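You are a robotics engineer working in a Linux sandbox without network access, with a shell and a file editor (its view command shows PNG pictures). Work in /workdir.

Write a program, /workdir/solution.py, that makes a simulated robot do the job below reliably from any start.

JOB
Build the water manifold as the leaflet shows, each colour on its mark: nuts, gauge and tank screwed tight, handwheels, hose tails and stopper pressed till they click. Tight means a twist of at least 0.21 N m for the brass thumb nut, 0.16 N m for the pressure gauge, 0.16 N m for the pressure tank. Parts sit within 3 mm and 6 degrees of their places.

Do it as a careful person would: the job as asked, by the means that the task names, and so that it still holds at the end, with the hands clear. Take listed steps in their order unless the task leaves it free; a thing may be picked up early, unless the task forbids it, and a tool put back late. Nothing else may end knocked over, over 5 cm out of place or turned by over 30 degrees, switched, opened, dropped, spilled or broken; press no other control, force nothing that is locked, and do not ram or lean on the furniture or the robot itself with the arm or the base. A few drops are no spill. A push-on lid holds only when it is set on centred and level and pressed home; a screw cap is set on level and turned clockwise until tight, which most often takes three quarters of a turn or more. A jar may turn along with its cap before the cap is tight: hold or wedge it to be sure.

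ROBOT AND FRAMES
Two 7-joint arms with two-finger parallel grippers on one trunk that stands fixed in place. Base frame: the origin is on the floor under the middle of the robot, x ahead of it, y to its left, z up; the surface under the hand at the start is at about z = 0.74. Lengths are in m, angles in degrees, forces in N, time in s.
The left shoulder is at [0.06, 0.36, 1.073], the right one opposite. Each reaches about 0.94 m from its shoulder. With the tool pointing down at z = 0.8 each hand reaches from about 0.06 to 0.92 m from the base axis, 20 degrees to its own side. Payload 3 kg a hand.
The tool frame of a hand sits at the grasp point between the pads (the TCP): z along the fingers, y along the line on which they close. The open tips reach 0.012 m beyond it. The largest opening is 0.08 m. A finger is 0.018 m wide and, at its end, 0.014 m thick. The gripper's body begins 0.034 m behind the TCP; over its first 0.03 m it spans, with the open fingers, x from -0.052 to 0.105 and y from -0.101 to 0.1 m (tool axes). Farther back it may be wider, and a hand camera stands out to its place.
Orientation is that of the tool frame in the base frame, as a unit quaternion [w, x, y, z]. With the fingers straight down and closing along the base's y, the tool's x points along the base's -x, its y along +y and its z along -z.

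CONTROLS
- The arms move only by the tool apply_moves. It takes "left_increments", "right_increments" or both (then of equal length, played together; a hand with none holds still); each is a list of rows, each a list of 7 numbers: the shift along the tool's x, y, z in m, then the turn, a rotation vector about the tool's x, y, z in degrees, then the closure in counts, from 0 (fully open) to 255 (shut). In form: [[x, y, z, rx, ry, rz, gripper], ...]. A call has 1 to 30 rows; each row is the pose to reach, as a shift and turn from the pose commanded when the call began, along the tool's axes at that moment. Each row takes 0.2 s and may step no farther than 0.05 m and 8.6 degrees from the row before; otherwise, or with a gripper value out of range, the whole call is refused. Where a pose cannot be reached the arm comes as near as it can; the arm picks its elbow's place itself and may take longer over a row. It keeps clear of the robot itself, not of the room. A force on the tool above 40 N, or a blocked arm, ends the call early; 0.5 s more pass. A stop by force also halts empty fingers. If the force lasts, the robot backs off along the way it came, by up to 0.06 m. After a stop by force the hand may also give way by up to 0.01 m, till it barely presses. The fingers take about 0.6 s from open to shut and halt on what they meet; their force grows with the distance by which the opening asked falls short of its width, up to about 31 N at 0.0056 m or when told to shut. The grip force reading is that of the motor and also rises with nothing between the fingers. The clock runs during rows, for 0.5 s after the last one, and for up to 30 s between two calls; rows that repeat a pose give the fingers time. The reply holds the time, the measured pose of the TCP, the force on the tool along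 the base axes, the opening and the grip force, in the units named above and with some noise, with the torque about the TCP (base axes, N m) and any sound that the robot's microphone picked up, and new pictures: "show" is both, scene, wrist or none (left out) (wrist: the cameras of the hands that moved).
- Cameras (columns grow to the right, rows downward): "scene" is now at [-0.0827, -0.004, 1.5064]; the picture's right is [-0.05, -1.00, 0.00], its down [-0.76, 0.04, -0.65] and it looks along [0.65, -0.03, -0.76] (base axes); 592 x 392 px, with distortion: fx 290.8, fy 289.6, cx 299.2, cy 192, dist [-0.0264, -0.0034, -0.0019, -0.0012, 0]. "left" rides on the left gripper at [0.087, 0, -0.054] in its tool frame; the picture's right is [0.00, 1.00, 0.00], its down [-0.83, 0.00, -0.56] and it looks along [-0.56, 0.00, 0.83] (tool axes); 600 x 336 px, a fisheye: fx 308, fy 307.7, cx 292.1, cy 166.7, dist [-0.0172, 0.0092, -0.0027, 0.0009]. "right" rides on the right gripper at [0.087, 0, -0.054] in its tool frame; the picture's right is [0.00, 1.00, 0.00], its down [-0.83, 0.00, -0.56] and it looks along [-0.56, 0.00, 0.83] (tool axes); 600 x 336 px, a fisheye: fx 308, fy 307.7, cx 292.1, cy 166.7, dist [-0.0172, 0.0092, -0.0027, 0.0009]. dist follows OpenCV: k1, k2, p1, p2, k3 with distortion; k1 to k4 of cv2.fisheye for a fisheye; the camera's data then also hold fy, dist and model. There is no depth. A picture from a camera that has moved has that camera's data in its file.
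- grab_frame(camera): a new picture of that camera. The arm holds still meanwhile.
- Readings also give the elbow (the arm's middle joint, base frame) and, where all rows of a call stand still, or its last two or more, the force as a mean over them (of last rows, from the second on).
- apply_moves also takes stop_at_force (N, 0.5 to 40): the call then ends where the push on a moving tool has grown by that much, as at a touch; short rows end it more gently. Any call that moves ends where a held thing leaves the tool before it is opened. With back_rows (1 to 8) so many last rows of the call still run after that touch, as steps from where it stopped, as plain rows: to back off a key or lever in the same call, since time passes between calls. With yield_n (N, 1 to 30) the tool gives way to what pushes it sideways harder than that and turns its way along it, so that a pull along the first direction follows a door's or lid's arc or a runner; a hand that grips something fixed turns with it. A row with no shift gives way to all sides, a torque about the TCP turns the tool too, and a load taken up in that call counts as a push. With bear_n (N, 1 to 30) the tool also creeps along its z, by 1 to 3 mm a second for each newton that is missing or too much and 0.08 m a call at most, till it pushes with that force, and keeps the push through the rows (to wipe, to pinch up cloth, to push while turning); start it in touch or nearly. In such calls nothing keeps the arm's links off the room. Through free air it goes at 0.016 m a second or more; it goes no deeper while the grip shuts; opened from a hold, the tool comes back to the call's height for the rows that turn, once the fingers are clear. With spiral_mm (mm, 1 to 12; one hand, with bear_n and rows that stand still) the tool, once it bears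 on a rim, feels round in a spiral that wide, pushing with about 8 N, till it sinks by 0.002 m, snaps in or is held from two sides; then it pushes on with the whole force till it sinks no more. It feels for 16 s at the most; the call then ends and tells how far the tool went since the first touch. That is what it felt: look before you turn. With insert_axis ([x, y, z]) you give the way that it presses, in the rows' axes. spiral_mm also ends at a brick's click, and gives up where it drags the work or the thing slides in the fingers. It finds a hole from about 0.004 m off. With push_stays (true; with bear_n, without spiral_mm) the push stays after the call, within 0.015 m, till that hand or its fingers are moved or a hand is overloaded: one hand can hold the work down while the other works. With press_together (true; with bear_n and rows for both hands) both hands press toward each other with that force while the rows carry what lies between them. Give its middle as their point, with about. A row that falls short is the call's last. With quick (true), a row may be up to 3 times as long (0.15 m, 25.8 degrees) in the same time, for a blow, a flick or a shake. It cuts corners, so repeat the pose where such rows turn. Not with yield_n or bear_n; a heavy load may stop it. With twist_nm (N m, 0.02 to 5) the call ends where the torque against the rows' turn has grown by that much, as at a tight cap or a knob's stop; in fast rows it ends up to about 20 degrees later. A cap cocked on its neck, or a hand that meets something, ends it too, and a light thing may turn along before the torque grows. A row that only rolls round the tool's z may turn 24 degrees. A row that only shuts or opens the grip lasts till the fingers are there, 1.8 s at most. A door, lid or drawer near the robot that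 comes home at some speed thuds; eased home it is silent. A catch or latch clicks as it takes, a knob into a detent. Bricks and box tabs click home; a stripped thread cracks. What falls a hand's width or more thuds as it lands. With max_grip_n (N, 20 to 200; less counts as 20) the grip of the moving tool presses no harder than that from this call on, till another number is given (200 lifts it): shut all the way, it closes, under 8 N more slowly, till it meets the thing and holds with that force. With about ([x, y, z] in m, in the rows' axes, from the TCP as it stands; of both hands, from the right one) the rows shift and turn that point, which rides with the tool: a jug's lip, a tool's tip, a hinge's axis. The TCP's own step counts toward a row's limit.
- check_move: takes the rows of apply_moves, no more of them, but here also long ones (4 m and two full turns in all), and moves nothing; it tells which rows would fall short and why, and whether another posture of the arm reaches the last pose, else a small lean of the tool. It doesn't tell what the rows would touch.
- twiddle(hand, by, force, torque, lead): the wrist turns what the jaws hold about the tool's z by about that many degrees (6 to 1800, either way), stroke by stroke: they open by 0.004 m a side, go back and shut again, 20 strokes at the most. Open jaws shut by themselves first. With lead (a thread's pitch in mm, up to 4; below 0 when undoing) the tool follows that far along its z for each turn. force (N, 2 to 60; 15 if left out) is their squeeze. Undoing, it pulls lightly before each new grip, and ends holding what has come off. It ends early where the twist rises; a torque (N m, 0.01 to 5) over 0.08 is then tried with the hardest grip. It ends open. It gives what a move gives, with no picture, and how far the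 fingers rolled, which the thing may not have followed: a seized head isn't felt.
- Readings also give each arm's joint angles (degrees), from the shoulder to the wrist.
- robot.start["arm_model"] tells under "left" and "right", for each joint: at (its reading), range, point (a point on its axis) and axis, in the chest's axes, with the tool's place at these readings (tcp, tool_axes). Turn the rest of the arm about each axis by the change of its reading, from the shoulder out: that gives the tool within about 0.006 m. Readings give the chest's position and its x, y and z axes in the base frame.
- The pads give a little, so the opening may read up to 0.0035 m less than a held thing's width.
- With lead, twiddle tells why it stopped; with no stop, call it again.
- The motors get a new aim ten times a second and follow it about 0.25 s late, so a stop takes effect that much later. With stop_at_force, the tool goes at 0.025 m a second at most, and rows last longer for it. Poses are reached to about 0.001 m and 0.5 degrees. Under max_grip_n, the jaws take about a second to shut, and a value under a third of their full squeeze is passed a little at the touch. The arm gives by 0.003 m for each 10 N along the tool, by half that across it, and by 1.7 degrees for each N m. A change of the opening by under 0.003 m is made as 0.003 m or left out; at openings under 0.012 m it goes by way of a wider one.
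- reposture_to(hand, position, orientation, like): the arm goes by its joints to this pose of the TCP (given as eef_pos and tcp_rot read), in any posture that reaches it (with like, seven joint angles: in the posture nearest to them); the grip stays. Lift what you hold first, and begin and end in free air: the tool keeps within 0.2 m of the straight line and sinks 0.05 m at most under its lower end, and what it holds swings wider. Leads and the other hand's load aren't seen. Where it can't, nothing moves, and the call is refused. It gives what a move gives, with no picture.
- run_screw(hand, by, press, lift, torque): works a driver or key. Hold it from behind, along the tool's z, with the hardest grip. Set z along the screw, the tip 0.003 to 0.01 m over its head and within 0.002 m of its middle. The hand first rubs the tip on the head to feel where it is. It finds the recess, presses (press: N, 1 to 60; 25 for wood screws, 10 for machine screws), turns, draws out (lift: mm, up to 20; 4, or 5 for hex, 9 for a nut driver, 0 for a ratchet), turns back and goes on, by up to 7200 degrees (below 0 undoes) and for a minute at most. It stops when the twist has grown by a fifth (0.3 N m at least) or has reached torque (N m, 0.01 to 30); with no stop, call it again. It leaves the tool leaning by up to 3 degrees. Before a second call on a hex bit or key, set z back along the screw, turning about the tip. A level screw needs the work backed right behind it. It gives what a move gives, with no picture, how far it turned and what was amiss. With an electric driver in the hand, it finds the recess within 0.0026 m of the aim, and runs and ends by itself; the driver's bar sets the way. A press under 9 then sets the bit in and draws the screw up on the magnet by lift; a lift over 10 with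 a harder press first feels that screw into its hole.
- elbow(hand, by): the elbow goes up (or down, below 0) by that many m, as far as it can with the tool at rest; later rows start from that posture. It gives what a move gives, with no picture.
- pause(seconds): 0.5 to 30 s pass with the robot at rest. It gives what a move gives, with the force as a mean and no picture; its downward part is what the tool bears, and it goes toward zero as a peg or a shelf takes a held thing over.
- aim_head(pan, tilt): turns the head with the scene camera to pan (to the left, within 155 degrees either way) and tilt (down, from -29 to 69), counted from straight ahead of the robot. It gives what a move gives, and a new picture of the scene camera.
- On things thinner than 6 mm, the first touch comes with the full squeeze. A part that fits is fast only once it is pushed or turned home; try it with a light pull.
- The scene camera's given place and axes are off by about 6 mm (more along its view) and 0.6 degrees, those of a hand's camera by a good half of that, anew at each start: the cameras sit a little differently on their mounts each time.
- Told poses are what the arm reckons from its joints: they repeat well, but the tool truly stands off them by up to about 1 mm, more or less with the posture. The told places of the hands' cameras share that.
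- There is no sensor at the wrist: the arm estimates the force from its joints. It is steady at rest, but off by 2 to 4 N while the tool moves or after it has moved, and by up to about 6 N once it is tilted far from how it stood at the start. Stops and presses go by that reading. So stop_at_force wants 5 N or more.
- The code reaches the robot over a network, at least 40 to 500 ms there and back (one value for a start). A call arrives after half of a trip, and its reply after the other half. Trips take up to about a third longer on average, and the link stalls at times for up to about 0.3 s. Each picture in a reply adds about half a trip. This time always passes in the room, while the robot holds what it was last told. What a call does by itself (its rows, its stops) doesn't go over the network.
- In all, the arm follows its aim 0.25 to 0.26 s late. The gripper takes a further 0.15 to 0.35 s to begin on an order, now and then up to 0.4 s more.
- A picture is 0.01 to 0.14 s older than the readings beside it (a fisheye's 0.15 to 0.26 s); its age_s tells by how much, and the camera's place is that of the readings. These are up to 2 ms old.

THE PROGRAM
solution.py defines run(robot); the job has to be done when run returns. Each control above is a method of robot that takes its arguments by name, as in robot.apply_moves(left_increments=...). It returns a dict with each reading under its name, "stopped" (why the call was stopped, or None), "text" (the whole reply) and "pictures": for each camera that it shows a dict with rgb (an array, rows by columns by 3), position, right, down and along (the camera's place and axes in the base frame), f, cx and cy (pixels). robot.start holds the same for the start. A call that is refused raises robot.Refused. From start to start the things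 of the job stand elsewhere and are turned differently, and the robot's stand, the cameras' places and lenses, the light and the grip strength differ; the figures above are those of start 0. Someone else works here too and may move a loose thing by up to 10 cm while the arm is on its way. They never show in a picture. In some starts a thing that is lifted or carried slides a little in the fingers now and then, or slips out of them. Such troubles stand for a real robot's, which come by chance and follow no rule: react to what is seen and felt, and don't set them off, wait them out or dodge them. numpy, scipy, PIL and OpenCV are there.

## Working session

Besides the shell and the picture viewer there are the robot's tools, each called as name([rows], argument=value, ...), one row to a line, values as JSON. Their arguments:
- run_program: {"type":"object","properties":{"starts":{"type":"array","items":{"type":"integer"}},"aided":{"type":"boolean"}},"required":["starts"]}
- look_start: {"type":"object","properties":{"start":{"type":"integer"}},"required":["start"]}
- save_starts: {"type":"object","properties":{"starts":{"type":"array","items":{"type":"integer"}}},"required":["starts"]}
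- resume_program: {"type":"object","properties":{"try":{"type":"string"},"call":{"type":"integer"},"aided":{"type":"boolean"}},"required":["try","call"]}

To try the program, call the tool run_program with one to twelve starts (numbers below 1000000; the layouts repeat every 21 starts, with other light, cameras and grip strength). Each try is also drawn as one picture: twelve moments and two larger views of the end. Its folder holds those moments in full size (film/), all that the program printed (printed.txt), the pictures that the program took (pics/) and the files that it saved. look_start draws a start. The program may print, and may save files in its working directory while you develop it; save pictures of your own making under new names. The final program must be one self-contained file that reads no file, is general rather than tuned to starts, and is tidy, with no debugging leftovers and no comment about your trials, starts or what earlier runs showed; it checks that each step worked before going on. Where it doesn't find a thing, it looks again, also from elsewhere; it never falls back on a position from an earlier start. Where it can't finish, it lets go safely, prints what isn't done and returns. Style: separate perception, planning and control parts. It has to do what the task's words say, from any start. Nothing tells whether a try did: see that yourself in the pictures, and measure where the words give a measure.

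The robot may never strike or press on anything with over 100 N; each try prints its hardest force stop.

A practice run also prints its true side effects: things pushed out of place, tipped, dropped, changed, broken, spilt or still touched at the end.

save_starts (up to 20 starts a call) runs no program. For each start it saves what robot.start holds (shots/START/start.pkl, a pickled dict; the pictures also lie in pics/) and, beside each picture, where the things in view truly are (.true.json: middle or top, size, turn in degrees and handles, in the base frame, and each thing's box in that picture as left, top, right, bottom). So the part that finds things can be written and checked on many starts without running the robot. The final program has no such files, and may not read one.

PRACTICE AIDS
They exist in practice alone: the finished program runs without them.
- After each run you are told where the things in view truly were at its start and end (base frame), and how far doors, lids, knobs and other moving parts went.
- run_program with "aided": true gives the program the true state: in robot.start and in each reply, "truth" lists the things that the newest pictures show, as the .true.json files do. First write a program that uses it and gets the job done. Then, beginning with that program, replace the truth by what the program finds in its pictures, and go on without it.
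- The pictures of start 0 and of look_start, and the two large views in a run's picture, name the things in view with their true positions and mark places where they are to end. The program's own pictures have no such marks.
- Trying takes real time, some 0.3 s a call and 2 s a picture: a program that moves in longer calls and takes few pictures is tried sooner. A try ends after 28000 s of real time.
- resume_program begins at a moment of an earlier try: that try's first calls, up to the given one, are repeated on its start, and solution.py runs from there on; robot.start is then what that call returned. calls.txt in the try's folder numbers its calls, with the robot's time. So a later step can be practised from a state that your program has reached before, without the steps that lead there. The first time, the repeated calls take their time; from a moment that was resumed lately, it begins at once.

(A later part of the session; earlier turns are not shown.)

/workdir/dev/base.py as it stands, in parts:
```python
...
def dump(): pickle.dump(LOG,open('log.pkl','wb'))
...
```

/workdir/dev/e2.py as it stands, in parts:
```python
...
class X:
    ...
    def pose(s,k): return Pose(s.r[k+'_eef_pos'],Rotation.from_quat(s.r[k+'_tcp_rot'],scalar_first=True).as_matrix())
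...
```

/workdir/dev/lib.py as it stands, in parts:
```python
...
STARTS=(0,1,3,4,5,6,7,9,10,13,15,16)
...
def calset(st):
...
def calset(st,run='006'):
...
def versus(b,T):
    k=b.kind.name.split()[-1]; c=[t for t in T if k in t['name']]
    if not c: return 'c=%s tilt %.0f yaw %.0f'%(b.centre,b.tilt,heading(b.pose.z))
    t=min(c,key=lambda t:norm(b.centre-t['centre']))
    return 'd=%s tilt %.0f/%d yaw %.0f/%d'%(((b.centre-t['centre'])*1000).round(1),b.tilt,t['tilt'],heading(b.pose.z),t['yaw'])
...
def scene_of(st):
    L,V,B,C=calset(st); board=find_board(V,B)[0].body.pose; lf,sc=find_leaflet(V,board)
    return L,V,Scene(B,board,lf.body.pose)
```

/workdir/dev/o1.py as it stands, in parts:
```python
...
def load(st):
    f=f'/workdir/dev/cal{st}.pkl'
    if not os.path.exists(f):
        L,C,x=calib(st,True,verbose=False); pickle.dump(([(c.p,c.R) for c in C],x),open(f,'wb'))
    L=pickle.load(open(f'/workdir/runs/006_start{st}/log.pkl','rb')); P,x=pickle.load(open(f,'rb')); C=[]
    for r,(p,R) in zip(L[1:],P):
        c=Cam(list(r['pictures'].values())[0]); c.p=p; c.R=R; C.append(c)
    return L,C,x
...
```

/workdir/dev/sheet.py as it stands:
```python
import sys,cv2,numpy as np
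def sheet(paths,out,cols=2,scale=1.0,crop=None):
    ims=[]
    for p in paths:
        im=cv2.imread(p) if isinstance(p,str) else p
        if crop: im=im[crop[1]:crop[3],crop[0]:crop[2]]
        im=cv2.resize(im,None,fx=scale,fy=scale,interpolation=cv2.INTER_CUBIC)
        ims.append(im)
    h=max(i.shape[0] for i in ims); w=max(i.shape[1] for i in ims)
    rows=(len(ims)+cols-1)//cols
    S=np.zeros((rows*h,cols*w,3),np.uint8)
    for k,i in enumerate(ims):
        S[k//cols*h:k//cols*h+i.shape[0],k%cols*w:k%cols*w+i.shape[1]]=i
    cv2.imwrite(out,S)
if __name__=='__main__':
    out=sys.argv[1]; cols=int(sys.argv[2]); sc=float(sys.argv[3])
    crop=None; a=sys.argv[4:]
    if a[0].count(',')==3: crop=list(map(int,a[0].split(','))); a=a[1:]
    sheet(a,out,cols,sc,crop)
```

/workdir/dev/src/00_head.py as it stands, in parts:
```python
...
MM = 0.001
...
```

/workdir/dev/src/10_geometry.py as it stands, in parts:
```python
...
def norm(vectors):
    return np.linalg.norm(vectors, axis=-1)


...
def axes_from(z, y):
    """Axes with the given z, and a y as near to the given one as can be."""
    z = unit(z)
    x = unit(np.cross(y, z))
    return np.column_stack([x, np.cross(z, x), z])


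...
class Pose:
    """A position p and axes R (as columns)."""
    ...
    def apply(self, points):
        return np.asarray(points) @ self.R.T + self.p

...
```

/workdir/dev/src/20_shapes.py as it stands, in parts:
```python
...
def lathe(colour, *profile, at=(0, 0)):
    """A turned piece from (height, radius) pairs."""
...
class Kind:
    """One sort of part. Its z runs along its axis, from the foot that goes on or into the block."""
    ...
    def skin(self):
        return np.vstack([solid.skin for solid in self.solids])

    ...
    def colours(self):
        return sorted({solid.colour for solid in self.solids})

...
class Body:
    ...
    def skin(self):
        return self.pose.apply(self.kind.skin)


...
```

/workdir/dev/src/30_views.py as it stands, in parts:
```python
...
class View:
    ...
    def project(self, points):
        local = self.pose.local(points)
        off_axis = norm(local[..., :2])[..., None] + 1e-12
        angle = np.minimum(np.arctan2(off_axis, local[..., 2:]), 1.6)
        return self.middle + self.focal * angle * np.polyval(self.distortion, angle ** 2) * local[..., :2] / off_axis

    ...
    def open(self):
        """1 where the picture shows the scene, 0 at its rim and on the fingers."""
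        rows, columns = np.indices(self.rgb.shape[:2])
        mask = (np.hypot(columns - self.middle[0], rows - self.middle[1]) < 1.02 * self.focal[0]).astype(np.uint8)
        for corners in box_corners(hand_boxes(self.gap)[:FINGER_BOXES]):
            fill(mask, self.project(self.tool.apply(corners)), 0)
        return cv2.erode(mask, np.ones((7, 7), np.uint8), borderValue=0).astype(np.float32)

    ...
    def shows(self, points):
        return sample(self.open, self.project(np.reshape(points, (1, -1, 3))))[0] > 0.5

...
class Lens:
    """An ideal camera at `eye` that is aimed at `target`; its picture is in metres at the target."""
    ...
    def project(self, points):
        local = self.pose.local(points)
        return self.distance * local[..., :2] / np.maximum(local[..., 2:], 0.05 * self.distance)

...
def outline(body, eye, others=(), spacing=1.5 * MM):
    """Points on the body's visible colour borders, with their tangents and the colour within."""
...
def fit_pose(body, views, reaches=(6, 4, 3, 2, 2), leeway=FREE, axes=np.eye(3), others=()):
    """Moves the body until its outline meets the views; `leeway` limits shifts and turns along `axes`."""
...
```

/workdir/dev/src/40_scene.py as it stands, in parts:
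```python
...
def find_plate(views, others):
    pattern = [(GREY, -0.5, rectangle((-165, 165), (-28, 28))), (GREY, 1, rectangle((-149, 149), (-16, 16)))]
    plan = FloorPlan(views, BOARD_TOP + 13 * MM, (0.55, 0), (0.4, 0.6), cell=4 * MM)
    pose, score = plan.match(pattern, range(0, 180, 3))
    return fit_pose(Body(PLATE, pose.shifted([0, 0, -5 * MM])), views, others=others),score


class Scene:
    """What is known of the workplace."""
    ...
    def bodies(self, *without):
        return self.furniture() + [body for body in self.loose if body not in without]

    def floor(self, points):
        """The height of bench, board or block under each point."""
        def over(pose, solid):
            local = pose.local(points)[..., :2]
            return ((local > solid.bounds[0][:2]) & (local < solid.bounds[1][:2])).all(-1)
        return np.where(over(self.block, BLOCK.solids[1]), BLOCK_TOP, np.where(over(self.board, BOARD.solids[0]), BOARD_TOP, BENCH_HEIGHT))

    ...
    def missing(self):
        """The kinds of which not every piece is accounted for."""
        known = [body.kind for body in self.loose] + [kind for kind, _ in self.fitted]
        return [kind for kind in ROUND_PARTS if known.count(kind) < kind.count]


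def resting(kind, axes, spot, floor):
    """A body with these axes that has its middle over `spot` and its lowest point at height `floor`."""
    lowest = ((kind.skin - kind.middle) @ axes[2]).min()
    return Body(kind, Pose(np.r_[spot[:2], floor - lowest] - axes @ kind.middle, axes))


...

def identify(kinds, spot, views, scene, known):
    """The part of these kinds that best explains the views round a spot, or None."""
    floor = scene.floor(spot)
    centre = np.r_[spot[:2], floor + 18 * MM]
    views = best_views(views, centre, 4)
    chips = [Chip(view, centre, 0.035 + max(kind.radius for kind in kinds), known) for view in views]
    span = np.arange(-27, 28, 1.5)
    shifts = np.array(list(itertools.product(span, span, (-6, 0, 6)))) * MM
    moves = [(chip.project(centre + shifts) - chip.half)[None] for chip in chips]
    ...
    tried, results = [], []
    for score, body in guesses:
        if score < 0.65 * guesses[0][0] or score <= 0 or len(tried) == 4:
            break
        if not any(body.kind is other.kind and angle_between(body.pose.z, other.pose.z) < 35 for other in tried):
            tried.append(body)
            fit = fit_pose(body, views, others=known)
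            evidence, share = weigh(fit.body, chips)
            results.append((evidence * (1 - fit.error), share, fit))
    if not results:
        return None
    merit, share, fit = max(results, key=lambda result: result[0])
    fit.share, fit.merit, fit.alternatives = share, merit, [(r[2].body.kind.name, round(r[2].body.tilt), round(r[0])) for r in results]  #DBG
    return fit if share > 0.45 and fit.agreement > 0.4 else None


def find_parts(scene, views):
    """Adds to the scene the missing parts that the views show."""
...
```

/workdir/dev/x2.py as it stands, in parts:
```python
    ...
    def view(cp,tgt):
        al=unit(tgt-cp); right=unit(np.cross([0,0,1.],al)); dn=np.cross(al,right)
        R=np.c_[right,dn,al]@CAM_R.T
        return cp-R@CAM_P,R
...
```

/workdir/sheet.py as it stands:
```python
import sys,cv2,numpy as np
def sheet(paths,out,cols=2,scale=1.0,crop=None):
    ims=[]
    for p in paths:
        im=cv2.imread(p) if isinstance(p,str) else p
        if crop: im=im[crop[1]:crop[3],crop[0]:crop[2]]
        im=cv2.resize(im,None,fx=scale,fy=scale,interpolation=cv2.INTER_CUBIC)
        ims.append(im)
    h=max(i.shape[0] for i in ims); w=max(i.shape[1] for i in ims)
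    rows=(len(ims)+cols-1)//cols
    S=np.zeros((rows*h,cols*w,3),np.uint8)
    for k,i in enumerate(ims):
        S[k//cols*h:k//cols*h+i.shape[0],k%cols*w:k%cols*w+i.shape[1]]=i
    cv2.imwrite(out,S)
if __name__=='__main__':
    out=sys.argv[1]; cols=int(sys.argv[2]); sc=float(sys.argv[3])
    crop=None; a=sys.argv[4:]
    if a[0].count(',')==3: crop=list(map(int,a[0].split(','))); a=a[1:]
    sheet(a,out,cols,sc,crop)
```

View /workdir/v/a.png

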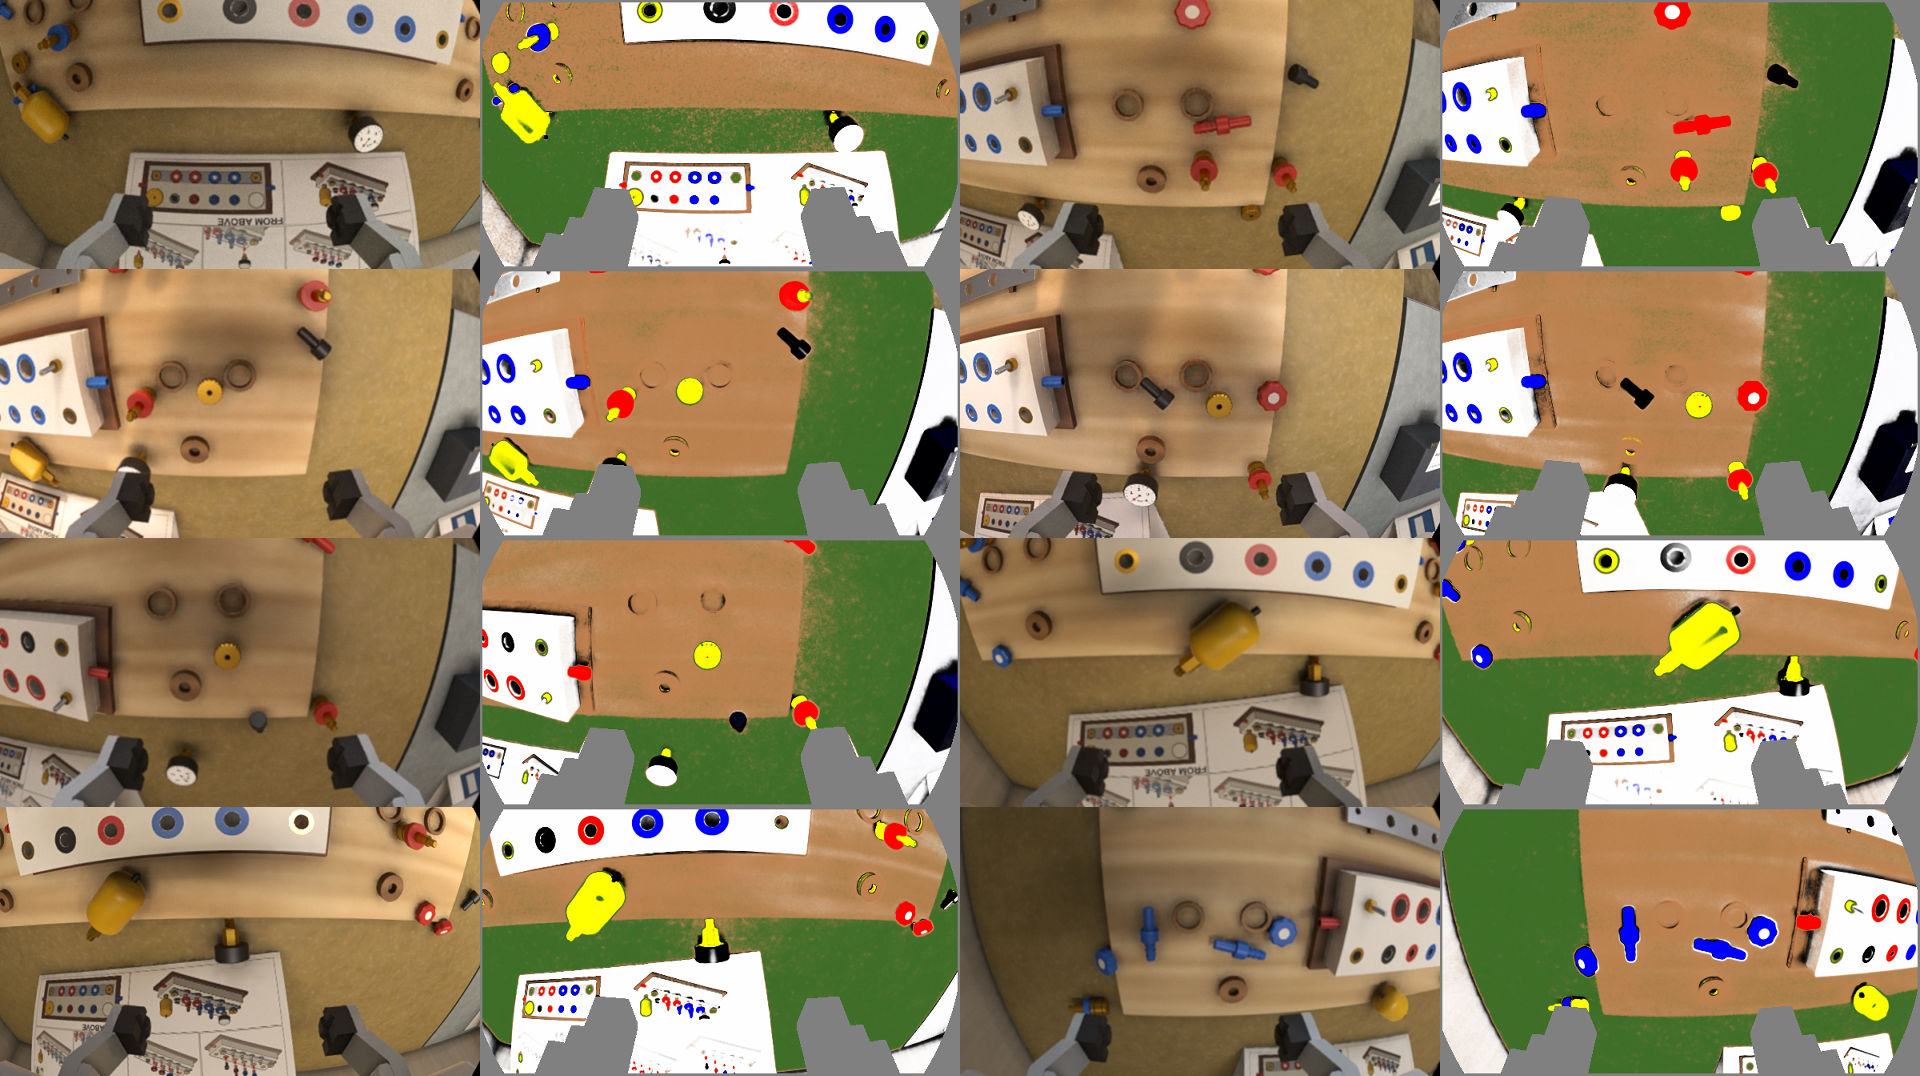

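```bash
cd /workdir && python3 - <<'E'
s=open('dev/src/40_scene.py').read()
s=s.replace('''            results.append((evidence * (1 - fit.error), share, fit))
''','''            results.append((evidence * (1 - fit.error) * plausibility(fit.body, scene), share, fit))
''')
s=s.replace('''def identify(''','''def plausibility(body, scene):
    """Less than 1 for a body that floats, sinks into the floor or stands on its head."""
    gap = np.percentile(body.skin[:, 2] - scene.floor(body.skin), 2)
    return (0.7 + 0.3 * np.exp(-(gap / (2.5 * MM)) ** 2)) * (0.9 if body.tilt > 110 else 1)


def identify(''')
open('dev/src/40_scene.py','w').write(s)
E
cat > dev/t_det.py <<'E'
exec(open('/workdir/dev/lib.py').read())
for st in map(int,sys.argv[1:]) if sys.argv[1:] else STARTS:
    L,V,S=scene_of(st); pl,sc2=find_plate(V,S.bodies()); S.loose.append(pl.body)
    t1=time.time(); find_parts(S,V); t2=time.time(); T=L[0]['truth']
    print('==',st,'t %.1f'%(t2-t1),'missing',[k.name for k in S.missing()],'min share %.2f ag %.2f'%(min(b.fit.share for b in S.loose[1:]),min(b.fit.agreement for b in S.loose[1:])))
    pickle.dump([(b.kind.name,b.pose.p,b.pose.R) for b in S.loose]+[(n,p.p,p.R) for n,p in (('block',S.block),('board',S.board),('leaflet',S.leaflet))],open(f'/workdir/dev/scene{st}.pkl','wb'))
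    for b in S.loose[1:]:
        c=[t for t in T if b.kind.name.split()[-1] in t['name']]; t=min(c,key=lambda t:norm(b.centre-t['centre'])) if c else None
        if t is None or norm(b.centre-t['centre'])>0.005 or abs(b.tilt-t['tilt'])>8 or b.fit.share<0.7:
            print('  %-16s'%b.kind.name,versus(b,T),'sh %.2f ag %.2f er %.2f'%(b.fit.share,b.fit.agreement,b.fit.error),[(a[0].split()[-1][:4],)+a[1:] for a in b.fit.alternatives])
E
export OMP_NUM_THREADS=1; (python3 dev/t_det.py 0 1 3 4 5 6 > /tmp/a.txt & python3 dev/t_det.py 7 9 10 13 15 16 > /tmp/b.txt; wait); cat /tmp/a.txt /tmp/b.txt
```

```text
== 0 t 9.5 missing [] min share 0.59 ag 0.46
  pressure tank    c=[ 0.69 -0.35  0.77] tilt 93 yaw 35 sh 0.74 ag 0.61 er 0.57 [('tank', 93, 5383), ('tank', 85, 3453)]
  pressure gauge   c=[0.72 0.07 0.76] tilt 3 yaw 175 sh 0.90 ag 0.46 er 0.70 [('gaug', 3, 1601)]
  red cartridge    d=[-3.   2.2 -0.3] tilt 1/0 yaw -128/54 sh 0.68 ag 0.78 er 0.48 [('cart', 1, 533)]
  blue cartridge   d=[-0.2  1.9 -0.3] tilt 1/0 yaw 151/15 sh 0.59 ag 0.69 er 0.54 [('cart', 1, 755)]
== 1 t 9.1 missing ['thumb nut'] min share 0.56 ag 0.54
  pressure tank    c=[ 0.76 -0.27  0.76] tilt 94 yaw -20 sh 0.88 ag 0.66 er 0.61 [('tank', 94, 4727), ('tank', 88, 3594)]
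  pressure gauge   c=[0.7  0.32 0.77] tilt 0 yaw 62 sh 0.81 ag 0.54 er 0.69 [('gaug', 0, 1492)]
  red cartridge    d=[0.1 0.1 1.3] tilt 1/0 yaw -146/19 sh 0.67 ag 0.69 er 0.57 [('cart', 1, 612), ('hand', 143, 172), ('hand', 154, 285), ('hand', 95, 248)]
  red cartridge    d=[ 0.7 -0.3  0.4] tilt 2/0 yaw -81/45 sh 0.65 ag 0.58 er 0.58 [('hand', 148, 142), ('cart', 2, 338), ('hand', 128, 120), ('hand', 122, 115)]
  thumb nut        d=[0.9 0.4 1.3] tilt 153/0 yaw -45/104 sh 0.85 ag 0.79 er 0.39 [('nut', 153, 429), ('nut', 151, 406), ('nut', 134, 355), ('nut', 45, 419)]
  blue cartridge   d=[ 0.   1.3 -0. ] tilt 2/0 yaw 77/-96 sh 0.56 ag 0.67 er 0.58 [('cart', 2, 708)]
  blue cartridge   d=[0.6 0.5 0. ] tilt 1/0 yaw 122/-57 sh 0.56 ag 0.72 er 0.55 [('cart', 1, 758)]
== 3 t 14.9 missing [] min share 0.69 ag 0.55
  pressure tank    c=[ 0.59 -0.09  0.77] tilt 91 yaw -146 sh 0.85 ag 0.61 er 0.59 [('tank', 91, 5384), ('tank', 87, 3418)]
  pressure gauge   c=[0.59 0.17 0.77] tilt 1 yaw -3 sh 0.82 ag 0.55 er 0.62 [('gaug', 1, 2053)]
  thumb nut        d=[-0.9  1.1  1.2] tilt 13/0 yaw -20/-57 sh 0.86 ag 0.84 er 0.45 [('nut', 166, 603), ('nut', 13, 810), ('nut', 32, 707), ('nut', 148, 691)]
  thumb nut        d=[-3.1  0.8  0.7] tilt 10/0 yaw 41/75 sh 0.91 ag 0.80 er 0.47 [('nut', 10, 1041), ('nut', 169, 676), ('nut', 137, 646), ('nut', 43, 703)]
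  blue cartridge   d=[-0.8  0.7  0.3] tilt 1/0 yaw 129/171 sh 0.69 ag 0.77 er 0.48 [('cart', 1, 1117)]
== 4 t 12.7 missing [] min share 0.59 ag 0.53
  pressure tank    c=[ 0.74 -0.12  0.77] tilt 89 yaw -129 sh 0.66 ag 0.61 er 0.58 [('tank', 89, 3501), ('tank', 100, 1599)]
  pressure gauge   c=[0.72 0.09 0.77] tilt 1 yaw 11 sh 0.76 ag 0.53 er 0.64 [('gaug', 1, 1767)]
  red cartridge    d=[-1.2  0.1  0.2] tilt 0/0 yaw 101/-141 sh 0.59 ag 0.73 er 0.52 [('cart', 0, 841)]
  thumb nut        d=[-0.8 -0.3  0.6] tilt 20/0 yaw 164/-93 sh 0.80 ag 0.66 er 0.60 [('nut', 20, 752), ('nut', 158, 661), ('nut', 46, 633), ('nut', 135, 572)]
  thumb nut        d=[-0.5  0.8  1.5] tilt 16/0 yaw -55/-130 sh 0.86 ag 0.81 er 0.51 [('nut', 16, 686), ('nut', 162, 621), ('nut', 35, 449), ('nut', 142, 384)]
  blue cartridge   d=[-0.4  0.4  0.2] tilt 1/0 yaw -171/167 sh 0.63 ag 0.73 er 0.48 [('cart', 1, 1122)]
  red cartridge    d=[-1.6 -0.8  1.2] tilt 1/0 yaw -59/89 sh 0.59 ag 0.67 er 0.59 [('cart', 1, 629)]
== 5 t 10.0 missing [] min share 0.60 ag 0.49
  pressure tank    c=[ 0.64 -0.15  0.77] tilt 96 yaw -70 sh 0.85 ag 0.69 er 0.59 [('tank', 96, 3593), ('tank', 81, 2531)]
  pressure gauge   c=[0.65 0.27 0.77] tilt 1 yaw 130 sh 0.79 ag 0.49 er 0.71 [('gaug', 1, 1273)]
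  blue hose tail   d=[ 0.4 -1.9 -4.7] tilt 96/98 yaw -135/129 sh 0.99 ag 0.91 er 0.34 [('tail', 96, 331), ('tail', 85, 260)]
  thumb nut        d=[ 0.7 -0.7  1.4] tilt 167/0 yaw 27/111 sh 0.79 ag 0.73 er 0.55 [('nut', 12, 699), ('nut', 30, 578), ('nut', 167, 747), ('nut', 54, 511)]
  thumb nut        d=[1.5 0.6 0.4] tilt 8/0 yaw -75/-3 sh 0.78 ag 0.68 er 0.53 [('nut', 8, 432), ('nut', 168, 389), ('nut', 138, 183), ('nut', 38, 242)]
  red cartridge    d=[ 1.1 -0.3  0.3] tilt 0/0 yaw -94/-101 sh 0.63 ag 0.70 er 0.52 [('cart', 0, 913)]
  blue cartridge   d=[ 1.3 -0.5 -0.5] tilt 1/0 yaw 100/-7 sh 0.60 ag 0.65 er 0.56 [('cart', 1, 767)]
  blue cartridge   d=[ 1.4 -0.4  0.3] tilt 1/0 yaw 117/-65 sh 0.64 ag 0.79 er 0.50 [('cart', 1, 1090)]
== 6 t 13.2 missing [] min share 0.48 ag 0.56
  pressure tank    c=[ 0.82 -0.2   0.76] tilt 93 yaw 87 sh 0.53 ag 0.62 er 0.63 [('tank', 93, 1230)]
  pressure gauge   c=[0.76 0.02 0.76] tilt 2 yaw -25 sh 0.86 ag 0.56 er 0.60 [('gaug', 2, 2171)]
  thumb nut        d=[-3.   1.2  0.8] tilt 15/0 yaw 11/26 sh 0.82 ag 0.80 er 0.52 [('nut', 15, 910), ('nut', 163, 682), ('nut', 150, 734), ('nut', 45, 754)]
  blue cartridge   d=[-0.4 -1.9 -5.4] tilt 0/0 yaw 168/-180 sh 0.52 ag 0.58 er 0.55 [('cart', 0, 106)]
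  blanking stopper d=[-1.1  0.9 -3.2] tilt 70/79 yaw 16/146 sh 0.69 ag 0.71 er 0.56 [('stop', 70, 445)]
  red cartridge    d=[-2.   0.3  1.8] tilt 0/0 yaw -74/-164 sh 0.49 ag 0.71 er 0.50 [('cart', 0, 334)]
  blue cartridge   d=[0.1 2.  0. ] tilt 1/0 yaw 141/-117 sh 0.55 ag 0.77 er 0.55 [('cart', 1, 814)]
  red cartridge    d=[-2.8  1.3 -0.7] tilt 82/81 yaw 92/-121 sh 0.48 ag 0.80 er 0.45 [('cart', 82, 323)]
== 7 t 10.9 missing [] min share 0.61 ag 0.52
  pressure tank    c=[ 0.8  -0.08  0.76] tilt 96 yaw -42 sh 0.87 ag 0.70 er 0.55 [('tank', 96, 2887), ('tank', 94, 808)]
  pressure gauge   c=[0.74 0.22 0.77] tilt 1 yaw -175 sh 0.81 ag 0.52 er 0.68 [('gaug', 1, 1518)]
  red cartridge    d=[0.7 0.9 0.8] tilt 1/0 yaw -89/118 sh 0.61 ag 0.63 er 0.61 [('cart', 1, 732), ('hand', 136, 184), ('hand', 142, 229)]
  red cartridge    d=[ 1.3 -0.3  3.2] tilt 1/0 yaw 80/-131 sh 0.67 ag 0.62 er 0.59 [('cart', 1, 311), ('hand', 137, 114), ('hand', 47, 145), ('hand', 119, 147)]
  thumb nut        d=[ 2.9 -0.  -2.7] tilt 22/14 yaw -74/-99 sh 0.93 ag 0.82 er 0.48 [('nut', 22, 471), ('nut', 150, 293), ('nut', 30, 302), ('nut', 157, 367)]
  thumb nut        d=[1.  2.3 3.1] tilt 154/13 yaw -105/-149 sh 0.81 ag 0.88 er 0.43 [('nut', 146, 200), ('nut', 29, 311), ('nut', 154, 325), ('nut', 42, 240)]
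== 9 t 12.5 missing ['thumb nut'] min share 0.51 ag 0.53
  pressure tank    c=[ 0.74 -0.23  0.77] tilt 90 yaw 132 sh 0.77 ag 0.53 er 0.63 [('tank', 90, 4353), ('tank', 95, 2093)]
  thumb nut        d=[ 2.7 -1.5  2.1] tilt 163/0 yaw 121/168 sh 0.91 ag 0.76 er 0.49 [('nut', 154, 472), ('nut', 17, 466), ('nut', 44, 392), ('nut', 163, 480)]
  red cartridge    d=[ 1.4 -0.3 -0.9] tilt 0/0 yaw 147/106 sh 0.59 ag 0.68 er 0.55 [('cart', 0, 692), ('hand', 141, 215), ('hand', 130, 179), ('hand', 135, 220)]
  blue cartridge   d=[ 1.9 -0.1 -0.3] tilt 0/0 yaw -164/-106 sh 0.51 ag 0.74 er 0.57 [('cart', 0, 642)]
  pressure gauge   c=[ 0.79 -0.1   0.75] tilt 58 yaw 5 sh 0.52 ag 0.53 er 0.70 [('gaug', 58, 487)]
  blue cartridge   d=[ 2.8 -2.6 -5.9] tilt 2/0 yaw 102/-138 sh 0.71 ag 0.66 er 0.53 [('cart', 2, 134)]
  red cartridge    d=[ 0.8  0.1 -0.1] tilt 1/0 yaw -105/-176 sh 0.62 ag 0.69 er 0.57 [('cart', 1, 880)]
== 10 t 10.4 missing [] min share 0.56 ag 0.53
  pressure tank    c=[ 0.7  -0.07  0.77] tilt 86 yaw 125 sh 0.79 ag 0.61 er 0.61 [('tank', 86, 3583), ('tank', 93, 2817)]
  pressure gauge   c=[0.74 0.22 0.77] tilt 1 yaw 55 sh 0.81 ag 0.53 er 0.63 [('gaug', 1, 1699)]
  red cartridge    d=[-2.4  1.8  1. ] tilt 1/0 yaw 168/150 sh 0.66 ag 0.72 er 0.48 [('cart', 1, 1031)]
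  thumb nut        d=[-1.7  1.2  0.2] tilt 14/0 yaw 68/37 sh 0.76 ag 0.82 er 0.46 [('nut', 14, 981), ('nut', 84, 485), ('nut', 92, 454), ('nut', 165, 776)]
  blue cartridge   d=[ 1.4 -0.5 -4.3] tilt 3/0 yaw 78/35 sh 0.60 ag 0.63 er 0.50 [('cart', 3, 121)]
  red cartridge    d=[-1.8  0.9 -0. ] tilt 81/81 yaw 76/-14 sh 0.56 ag 0.69 er 0.50 [('cart', 81, 445)]
== 13 t 9.2 missing [] min share 0.61 ag 0.53
  pressure tank    c=[ 0.62 -0.39  0.77] tilt 92 yaw 173 sh 0.75 ag 0.70 er 0.55 [('tank', 92, 3725), ('tank', 89, 2181)]
  pressure gauge   c=[0.77 0.1  0.77] tilt 0 yaw 5 sh 0.81 ag 0.53 er 0.68 [('gaug', 0, 1499)]
  thumb nut        d=[-1.4  0.2 -0. ] tilt 11/0 yaw 48/106 sh 0.80 ag 0.77 er 0.51 [('nut', 11, 915), ('nut', 135, 501), ('nut', 45, 555), ('nut', 149, 678)]
  red cartridge    d=[-1.   0.1 -0.3] tilt 2/0 yaw -80/-147 sh 0.67 ag 0.64 er 0.60 [('cart', 2, 520), ('hand', 129, 110), ('hand', 136, 163), ('hand', 138, 112)]
  thumb nut        d=[ 3.2 -0.8  0.7] tilt 169/0 yaw 133/-168 sh 0.89 ag 0.83 er 0.43 [('nut', 37, 478), ('nut', 143, 430), ('nut', 169, 497), ('nut', 11, 440)]
  blue cartridge   d=[1.  0.2 0.1] tilt 1/0 yaw -123/-165 sh 0.61 ag 0.69 er 0.59 [('cart', 1, 734)]
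  blue cartridge   d=[ 1.6 -1.9 -5.8] tilt 2/0 yaw 89/163 sh 0.63 ag 0.66 er 0.49 [('cart', 2, 131)]
== 15 t 8.9 missing [] min share 0.56 ag 0.46
  pressure tank    c=[ 0.59 -0.39  0.77] tilt 92 yaw 115 sh 0.74 ag 0.59 er 0.63 [('tank', 92, 3116), ('tank', 91, 2035)]
  pressure gauge   c=[0.57 0.12 0.77] tilt 3 yaw -89 sh 0.81 ag 0.46 er 0.71 [('gaug', 3, 1027)]
  red cartridge    d=[-1.3 -1.6  0.3] tilt 1/0 yaw 110/-84 sh 0.65 ag 0.56 er 0.63 [('cart', 1, 514)]
  thumb nut        d=[-0.2 -1.8 -0.3] tilt 12/0 yaw 94/-40 sh 0.70 ag 0.61 er 0.61 [('nut', 12, 635), ('nut', 167, 513), ('nut', 25, 444), ('nut', 135, 369)]
  thumb nut        d=[ 0.2 -0.9 -1.5] tilt 16/0 yaw -67/142 sh 0.91 ag 0.61 er 0.62 [('nut', 42, 430), ('nut', 137, 378), ('nut', 155, 420), ('nut', 16, 525)]
  red cartridge    d=[-1.1 -1.7 -0.2] tilt 1/0 yaw -108/-8 sh 0.67 ag 0.74 er 0.52 [('cart', 1, 983)]
  blue cartridge   d=[ 0.4 -0.7 -0.4] tilt 1/0 yaw 174/82 sh 0.61 ag 0.73 er 0.55 [('cart', 1, 751)]
  blue cartridge   d=[-0.2 -0.9 -0.8] tilt 1/0 yaw 78/96 sh 0.56 ag 0.72 er 0.57 [('cart', 1, 655)]
== 16 t 12.0 missing [] min share 0.56 ag 0.48
  pressure tank    c=[ 0.59 -0.01  0.77] tilt 88 yaw -121 sh 0.75 ag 0.64 er 0.62 [('tank', 88, 3236), ('tank', 97, 2444)]
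  pressure gauge   c=[0.55 0.18 0.77] tilt 1 yaw -124 sh 0.82 ag 0.48 er 0.70 [('gaug', 1, 1420)]
  thumb nut        d=[ 0.6 -1.  -1.2] tilt 15/0 yaw 4/100 sh 0.83 ag 0.70 er 0.53 [('nut', 15, 821), ('nut', 30, 675), ('nut', 165, 775), ('nut', 127, 544)]
  thumb nut        d=[ 1.8 -1.6  1. ] tilt 174/0 yaw -95/-158 sh 0.77 ag 0.82 er 0.39 [('nut', 13, 387), ('nut', 174, 502), ('nut', 136, 248), ('nut', 63, 317)]
  blue cartridge   d=[ 1.9 -0.8 -0.6] tilt 0/0 yaw 92/-32 sh 0.56 ag 0.69 er 0.54 [('cart', 0, 712)]
```

```bash
cd /workdir && cat >> dev/lib.py <<'E'
def load_scene(st):
    K={k.name:k for k in ROUND_PARTS+[PLATE]}; D=pickle.load(open(f'/workdir/dev/scene{st}.pkl','rb'))
    P={n:Pose(p,R) for n,p,R in D[-3:]}; S=Scene(P['block'],P['board'],P['leaflet']); S.loose=[Body(K[n],Pose(p,R)) for n,p,R in D[:-3]]
    return S
def zoom(view,body,size=300,radius=None,lines=True,roll=True):
    """undistorted, axis-up enlargement with outline"""
    radius=radius or body.kind.radius*1.25; lens=Lens(view.pose.p,body.centre)
    if roll and norm(np.cross(lens.pose.z,body.pose.z))>0.2: lens.pose=Pose(lens.eye,axes_from(lens.pose.z,-body.pose.z))
    sp=np.linspace(-radius,radius,size); g=lens.pose.apply(np.stack([*np.meshgrid(sp,sp),np.full((size,size),lens.distance)],-1))
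    im=cv2.remap(view.rgb,view.project(g).astype(np.float32),None,cv2.INTER_CUBIC)[:,:,::-1].astype(float); im=np.clip(255*(im/max(np.percentile(im,99),60))**0.8,0,255).astype(np.uint8).copy()
    if lines:
        for u,v in ((lens.project(outline(body,view.pose.p,spacing=0.0015)[0])+radius)/(2*radius)*(size-1)).round().astype(int):
            if 0<=u<size-1 and 0<=v<size-1: im[v:v+2,u:u+2]=(0,255,0)
    return im
E
python3 - <<'E'
exec(open('/workdir/dev/lib.py').read())
ims=[]
for st in (10,13):
    L,V,B,C=calset(st,'007'); S=load_scene(st); print(len(V))
    for kind in (NUT,GAUGE,TANK):
        for b in [b for b in S.loose if b.kind is kind][:1]:
            vs=sorted([v for v in V if v.shows(b.skin).mean()>0.95],key=lambda v:norm(v.pose.p-b.centre))[:3]
            if not vs: continue
            lee=FREE
            if kind is NUT: b=resting(kind,np.eye(3),b.centre,S.floor(b.centre)); lee=FLAT
            f=fit_pose(b,vs,(8,6,4,3,2,2),lee); print(st,kind.name,f.agreement,f.error,f.body.tilt,f.body.skin[:,2].min(),[round(norm(v.pose.p-b.centre),3) for v in vs])
            ims+=[zoom(v,f.body) for v in (vs*3)[:3]]
sheet(ims,'/workdir/v/a.png',6)
E
```

```text
15
10 thumb nut 0.5398773006134969 0.6632522531784585 0.000137285103254743 0.7489997800534867 [np.float64(0.111), np.float64(0.334), np.float64(0.411)]
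10 pressure gauge 0.5730337078651685 0.614417014035228 0.6721643348823099 0.7405196377078324 [np.float64(0.454), np.float64(0.46), np.float64(0.488)]
10 pressure tank 0.621342512908778 0.518806845750495 91.11404670187245 0.7472240176748912 [np.float64(0.331), np.float64(0.333), np.float64(0.335)]
16
13 thumb nut 0.41304347826086957 0.8114100082057053 0.000133459322802109 0.7489998651588465 [np.float64(0.115), np.float64(0.119), np.float64(0.375)]
13 pressure gauge 0.6155660377358491 0.6301842609888437 4.354157154417215 0.7412264675263258 [np.float64(0.256), np.float64(0.27), np.float64(0.525)]
13 pressure tank 0.5664939550949913 0.6519392014227751 93.76448218652041 0.7454794820334023 [np.float64(0.167), np.float64(0.169), np.float64(0.326)]
```

View /workdir/v/a.png

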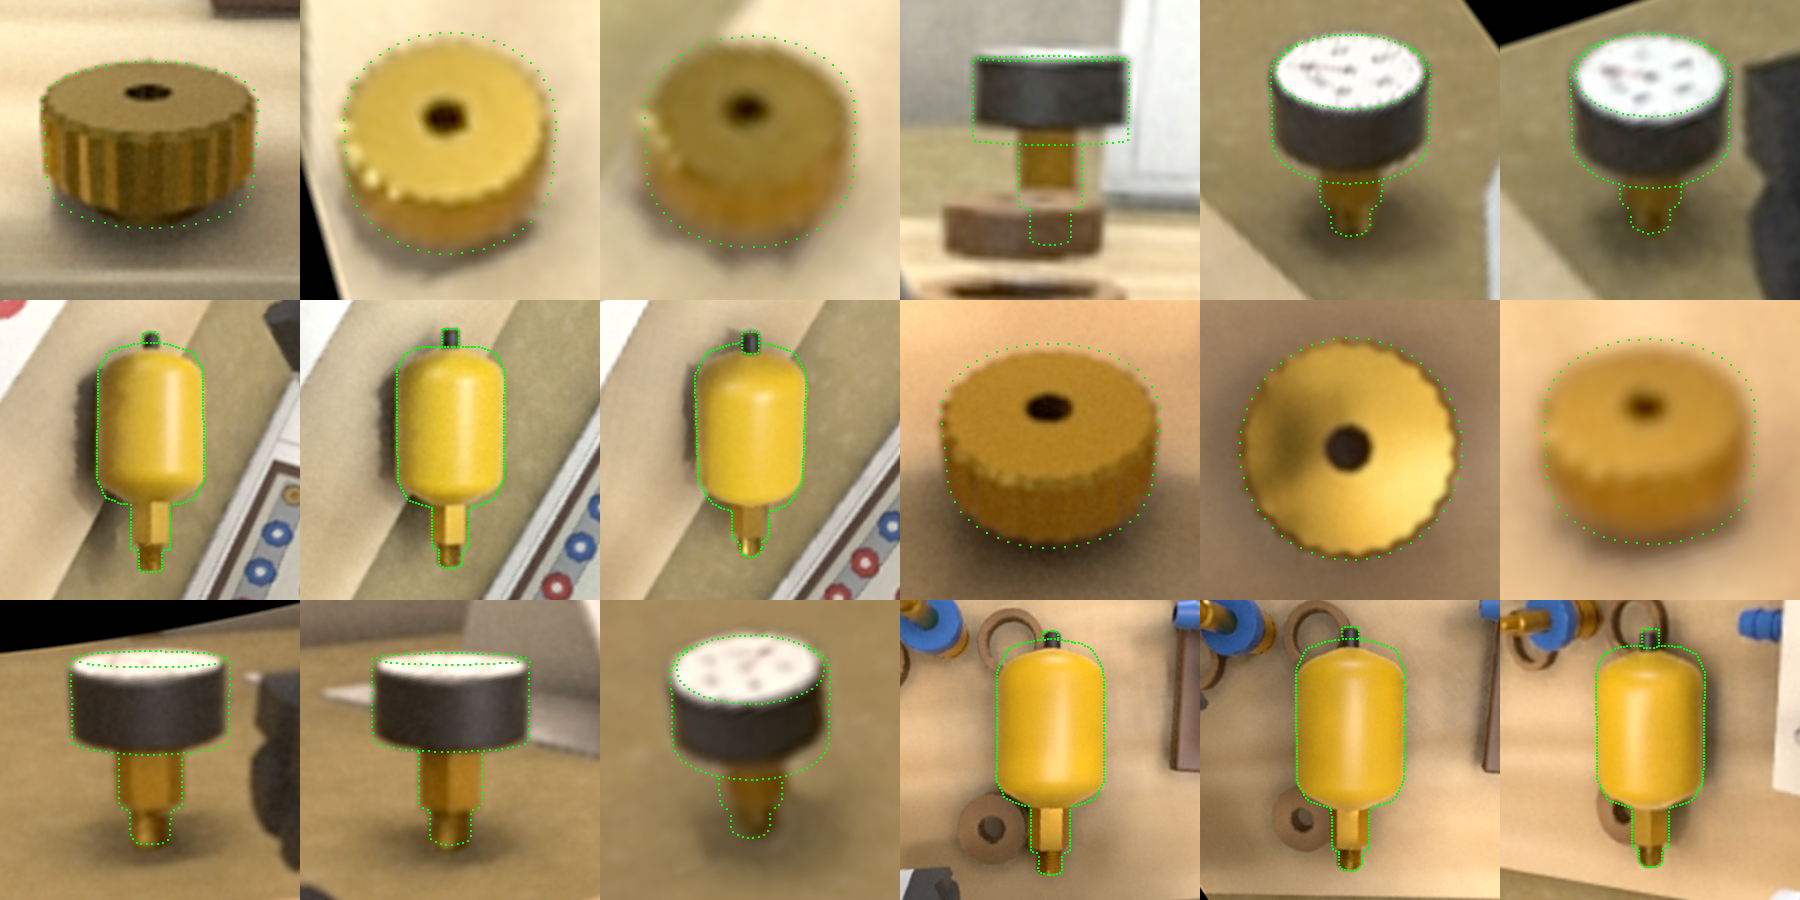

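```bash
cd /workdir && cat > dev/t_shape.py <<'E'
exec(open('/workdir/dev/lib.py').read())
name=sys.argv[1]
M={'nut':(dict(r=14,h0=6,h1=16,rh=7),lambda p,c:[lathe(BRASS,(0,p['rh']),(p['h0'],p['rh'])),lathe(BRASS,(p['h0'],p['r']),(p['h1'],p['r']))]),
 'gauge':(dict(r=20.5,h0=32,h1=50,rd=19.5,rh=8.5,ht=10,rt=5.5),lambda p,c:[lathe(BRASS,(0,p['rt']-1),(1,p['rt']),(p['ht'],p['rt'])),lathe(BRASS,(p['ht'],p['rh']),(p['h0'],p['rh'])),lathe(BLACK,(p['h0'],p['r']),(p['h1']-0.5,p['r'])),lathe(PALE,(p['h1']-0.5,p['rd']),(p['h1'],p['rd']))]),
 'tank':(dict(r=25,h0=31,h1=102,e=11,rh=8.5,ht=11,rt=5.5,hv=112,rv=3.8,r0=10,r1=19),lambda p,c:[lathe(BRASS,(0,p['rt']-1),(1,p['rt']),(p['ht'],p['rt'])),lathe(BRASS,(p['ht'],p['rh']),(p['h0'],p['rh'])),
     lathe(BRASS,(p['h0'],p['r0']),(p['h0']+p['e']*0.35,p['r1']),(p['h0']+p['e']*0.7,p['r']-1.6),(p['h0']+p['e']*1.1,p['r']),(p['h1']-p['e']*1.1,p['r']),(p['h1']-p['e']*0.7,p['r']-1.6),(p['h1']-p['e']*0.35,p['r1']),(p['h1'],p['r0'])),lathe(BLACK,(p['h1'],p['rv']),(p['hv'],p['rv']))]),
 'cartridge':(dict(rb=11.3,h0=24,h1=32,r=15,rs=6,hs=52,rt=4,ht=61),lambda p,c:[lathe(BRASS,(0,p['rb']-1.8),(2,p['rb']),(p['h0'],p['rb'])),lathe(c,(p['h0'],p['r']),(p['h1'],p['r'])),lathe(BRASS,(p['h1'],p['rs']),(p['hs'],p['rs'])),lathe(BRASS,(p['hs'],p['rt']),(p['ht'],p['rt']))]),
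 'handwheel':(dict(r0=15,r=16.3,h0=2,h1=12,h2=14.5,r2=14,rc=7,hc=15),lambda p,c:[lathe(c,(0,p['r0']),(p['h0'],p['r']),(p['h1'],p['r']),(p['h2'],p['r2'])),lathe(PALE,(p['h2'],p['rc']),(max(p['hc'],p['h2']+0.1),p['rc']))]),
 'stopper':(dict(rs=6,h0=24,h1=38,r=10.5,c=1.5),lambda p,c:[lathe(BLACK,(0,p['rs']-p['c']),(2,p['rs']),(p['h0'],p['rs'])),lathe(BLACK,(p['h0'],p['r']),(p['h1'],p['r']))]),
}
p,make=M[name]; I=[]
for st,run in [(s,'006') for s in STARTS]+[(s,'007') for s in (10,13,15)]:
    L,V,B,C=calset(st,run); S=load_scene(st)
    for b in S.loose:
        if name not in b.kind.name: continue
        vs=sorted([v for v in V if v.shows(b.skin).mean()>0.95 and norm(v.pose.p-b.centre)<(0.33 if run=='006' else 0.28)],key=lambda v:norm(v.pose.p-b.centre))[:3]
        if len(vs)<2: continue
        T=[t for t in L[0]['truth'] if name in t['name'] and norm(b.centre-t['centre'])<0.012]
        lee=FREE
        if (T and T[0]['tilt']==0) or (not T and b.tilt<6):
            fl=T[0]['foot_top_z'][0] if T else S.floor(b.centre); b2=resting(b.kind,np.eye(3),b.centre,fl); lee=(0.02,0.02,2e-5,0.01,0.01,0.01)
        elif name in('nut','handwheel'): continue
        else: b2=b
        for v in vs: v.odds
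        I.append([b.kind.colours[0],b2.pose,vs,lee,run])
    for v in V:
        if not any(v in i[2] for i in I): v.rgb=None
I=[i for i in I if i[4]=='007']+[i for i in I if i[4]=='006'][::max(1,len(I)//12)]; print(name,len(I))
def cost(p,upd=False):
    e=[];K={}
    for i in I:
        if i[0] not in K: K[i[0]]=Kind(name,make(p,i[0]))
        f=fit_pose(Body(K[i[0]],i[1]),i[2],(5,3,2,2) if upd else (2,),i[3]); e.append(f.error)
        if upd: i[1]=f.body.pose
    return np.average(e,weights=[3 if i[4]=='007' else 1 for i in I])
for step in (1,0.6,0.3,0.3):
    c=cost(p,True); c=cost(p)
    for k in p:
        for s in (step,-step):
            moved=False
            while True:
                q={**p,k:round(p[k]+s*(0.5 if k[0]=='r' else 1),2)}; d=cost(q)
                if d>=c-3e-4: break
                p,c,moved=q,d,True
            if moved: break
    print(name,round(c,3),p)
E
export OMP_NUM_THREADS=1; (for n in nut gauge handwheel; do python3 dev/t_shape.py $n | sed -n '1p;$p'; done > /tmp/a.txt & for n in tank cartridge stopper; do python3 dev/t_shape.py $n | sed -n '1p;$p'; done > /tmp/b.txt; wait); cat /tmp/a.txt /tmp/b.txt
```

```text
nut 14
nut 0.499 {'r': 14.3, 'h0': 6.3, 'h1': 15, 'rh': 7}
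gauge 12
gauge 0.516 {'r': 20.65, 'h0': 31.3, 'h1': 50, 'rd': 19.15, 'rh': 8.35, 'ht': 12, 'rt': 5.85}
handwheel 21
handwheel 0.413 {'r0': 15.2, 'r': 16.8, 'h0': 3, 'h1': 12.3, 'h2': 14.5, 'r2': 15.15, 'rc': 6.65, 'hc': 15}
tank 11
tank 0.397 {'r': 25.15, 'h0': 32, 'h1': 101, 'e': 11, 'rh': 9.3, 'ht': 13, 'rt': 5.65, 'hv': 111.6, 'rv': 3.8, 'r0': 11.2, 'r1': 19}
cartridge 18
cartridge 0.525 {'rb': 11.3, 'h0': 24.1, 'h1': 31.3, 'r': 14.85, 'rs': 5.65, 'hs': 50.8, 'rt': 3.95, 'ht': 60}
stopper 12
stopper 0.312 {'rs': 5.65, 'h0': 24.7, 'h1': 37.4, 'r': 10.15, 'c': 1.5}
```

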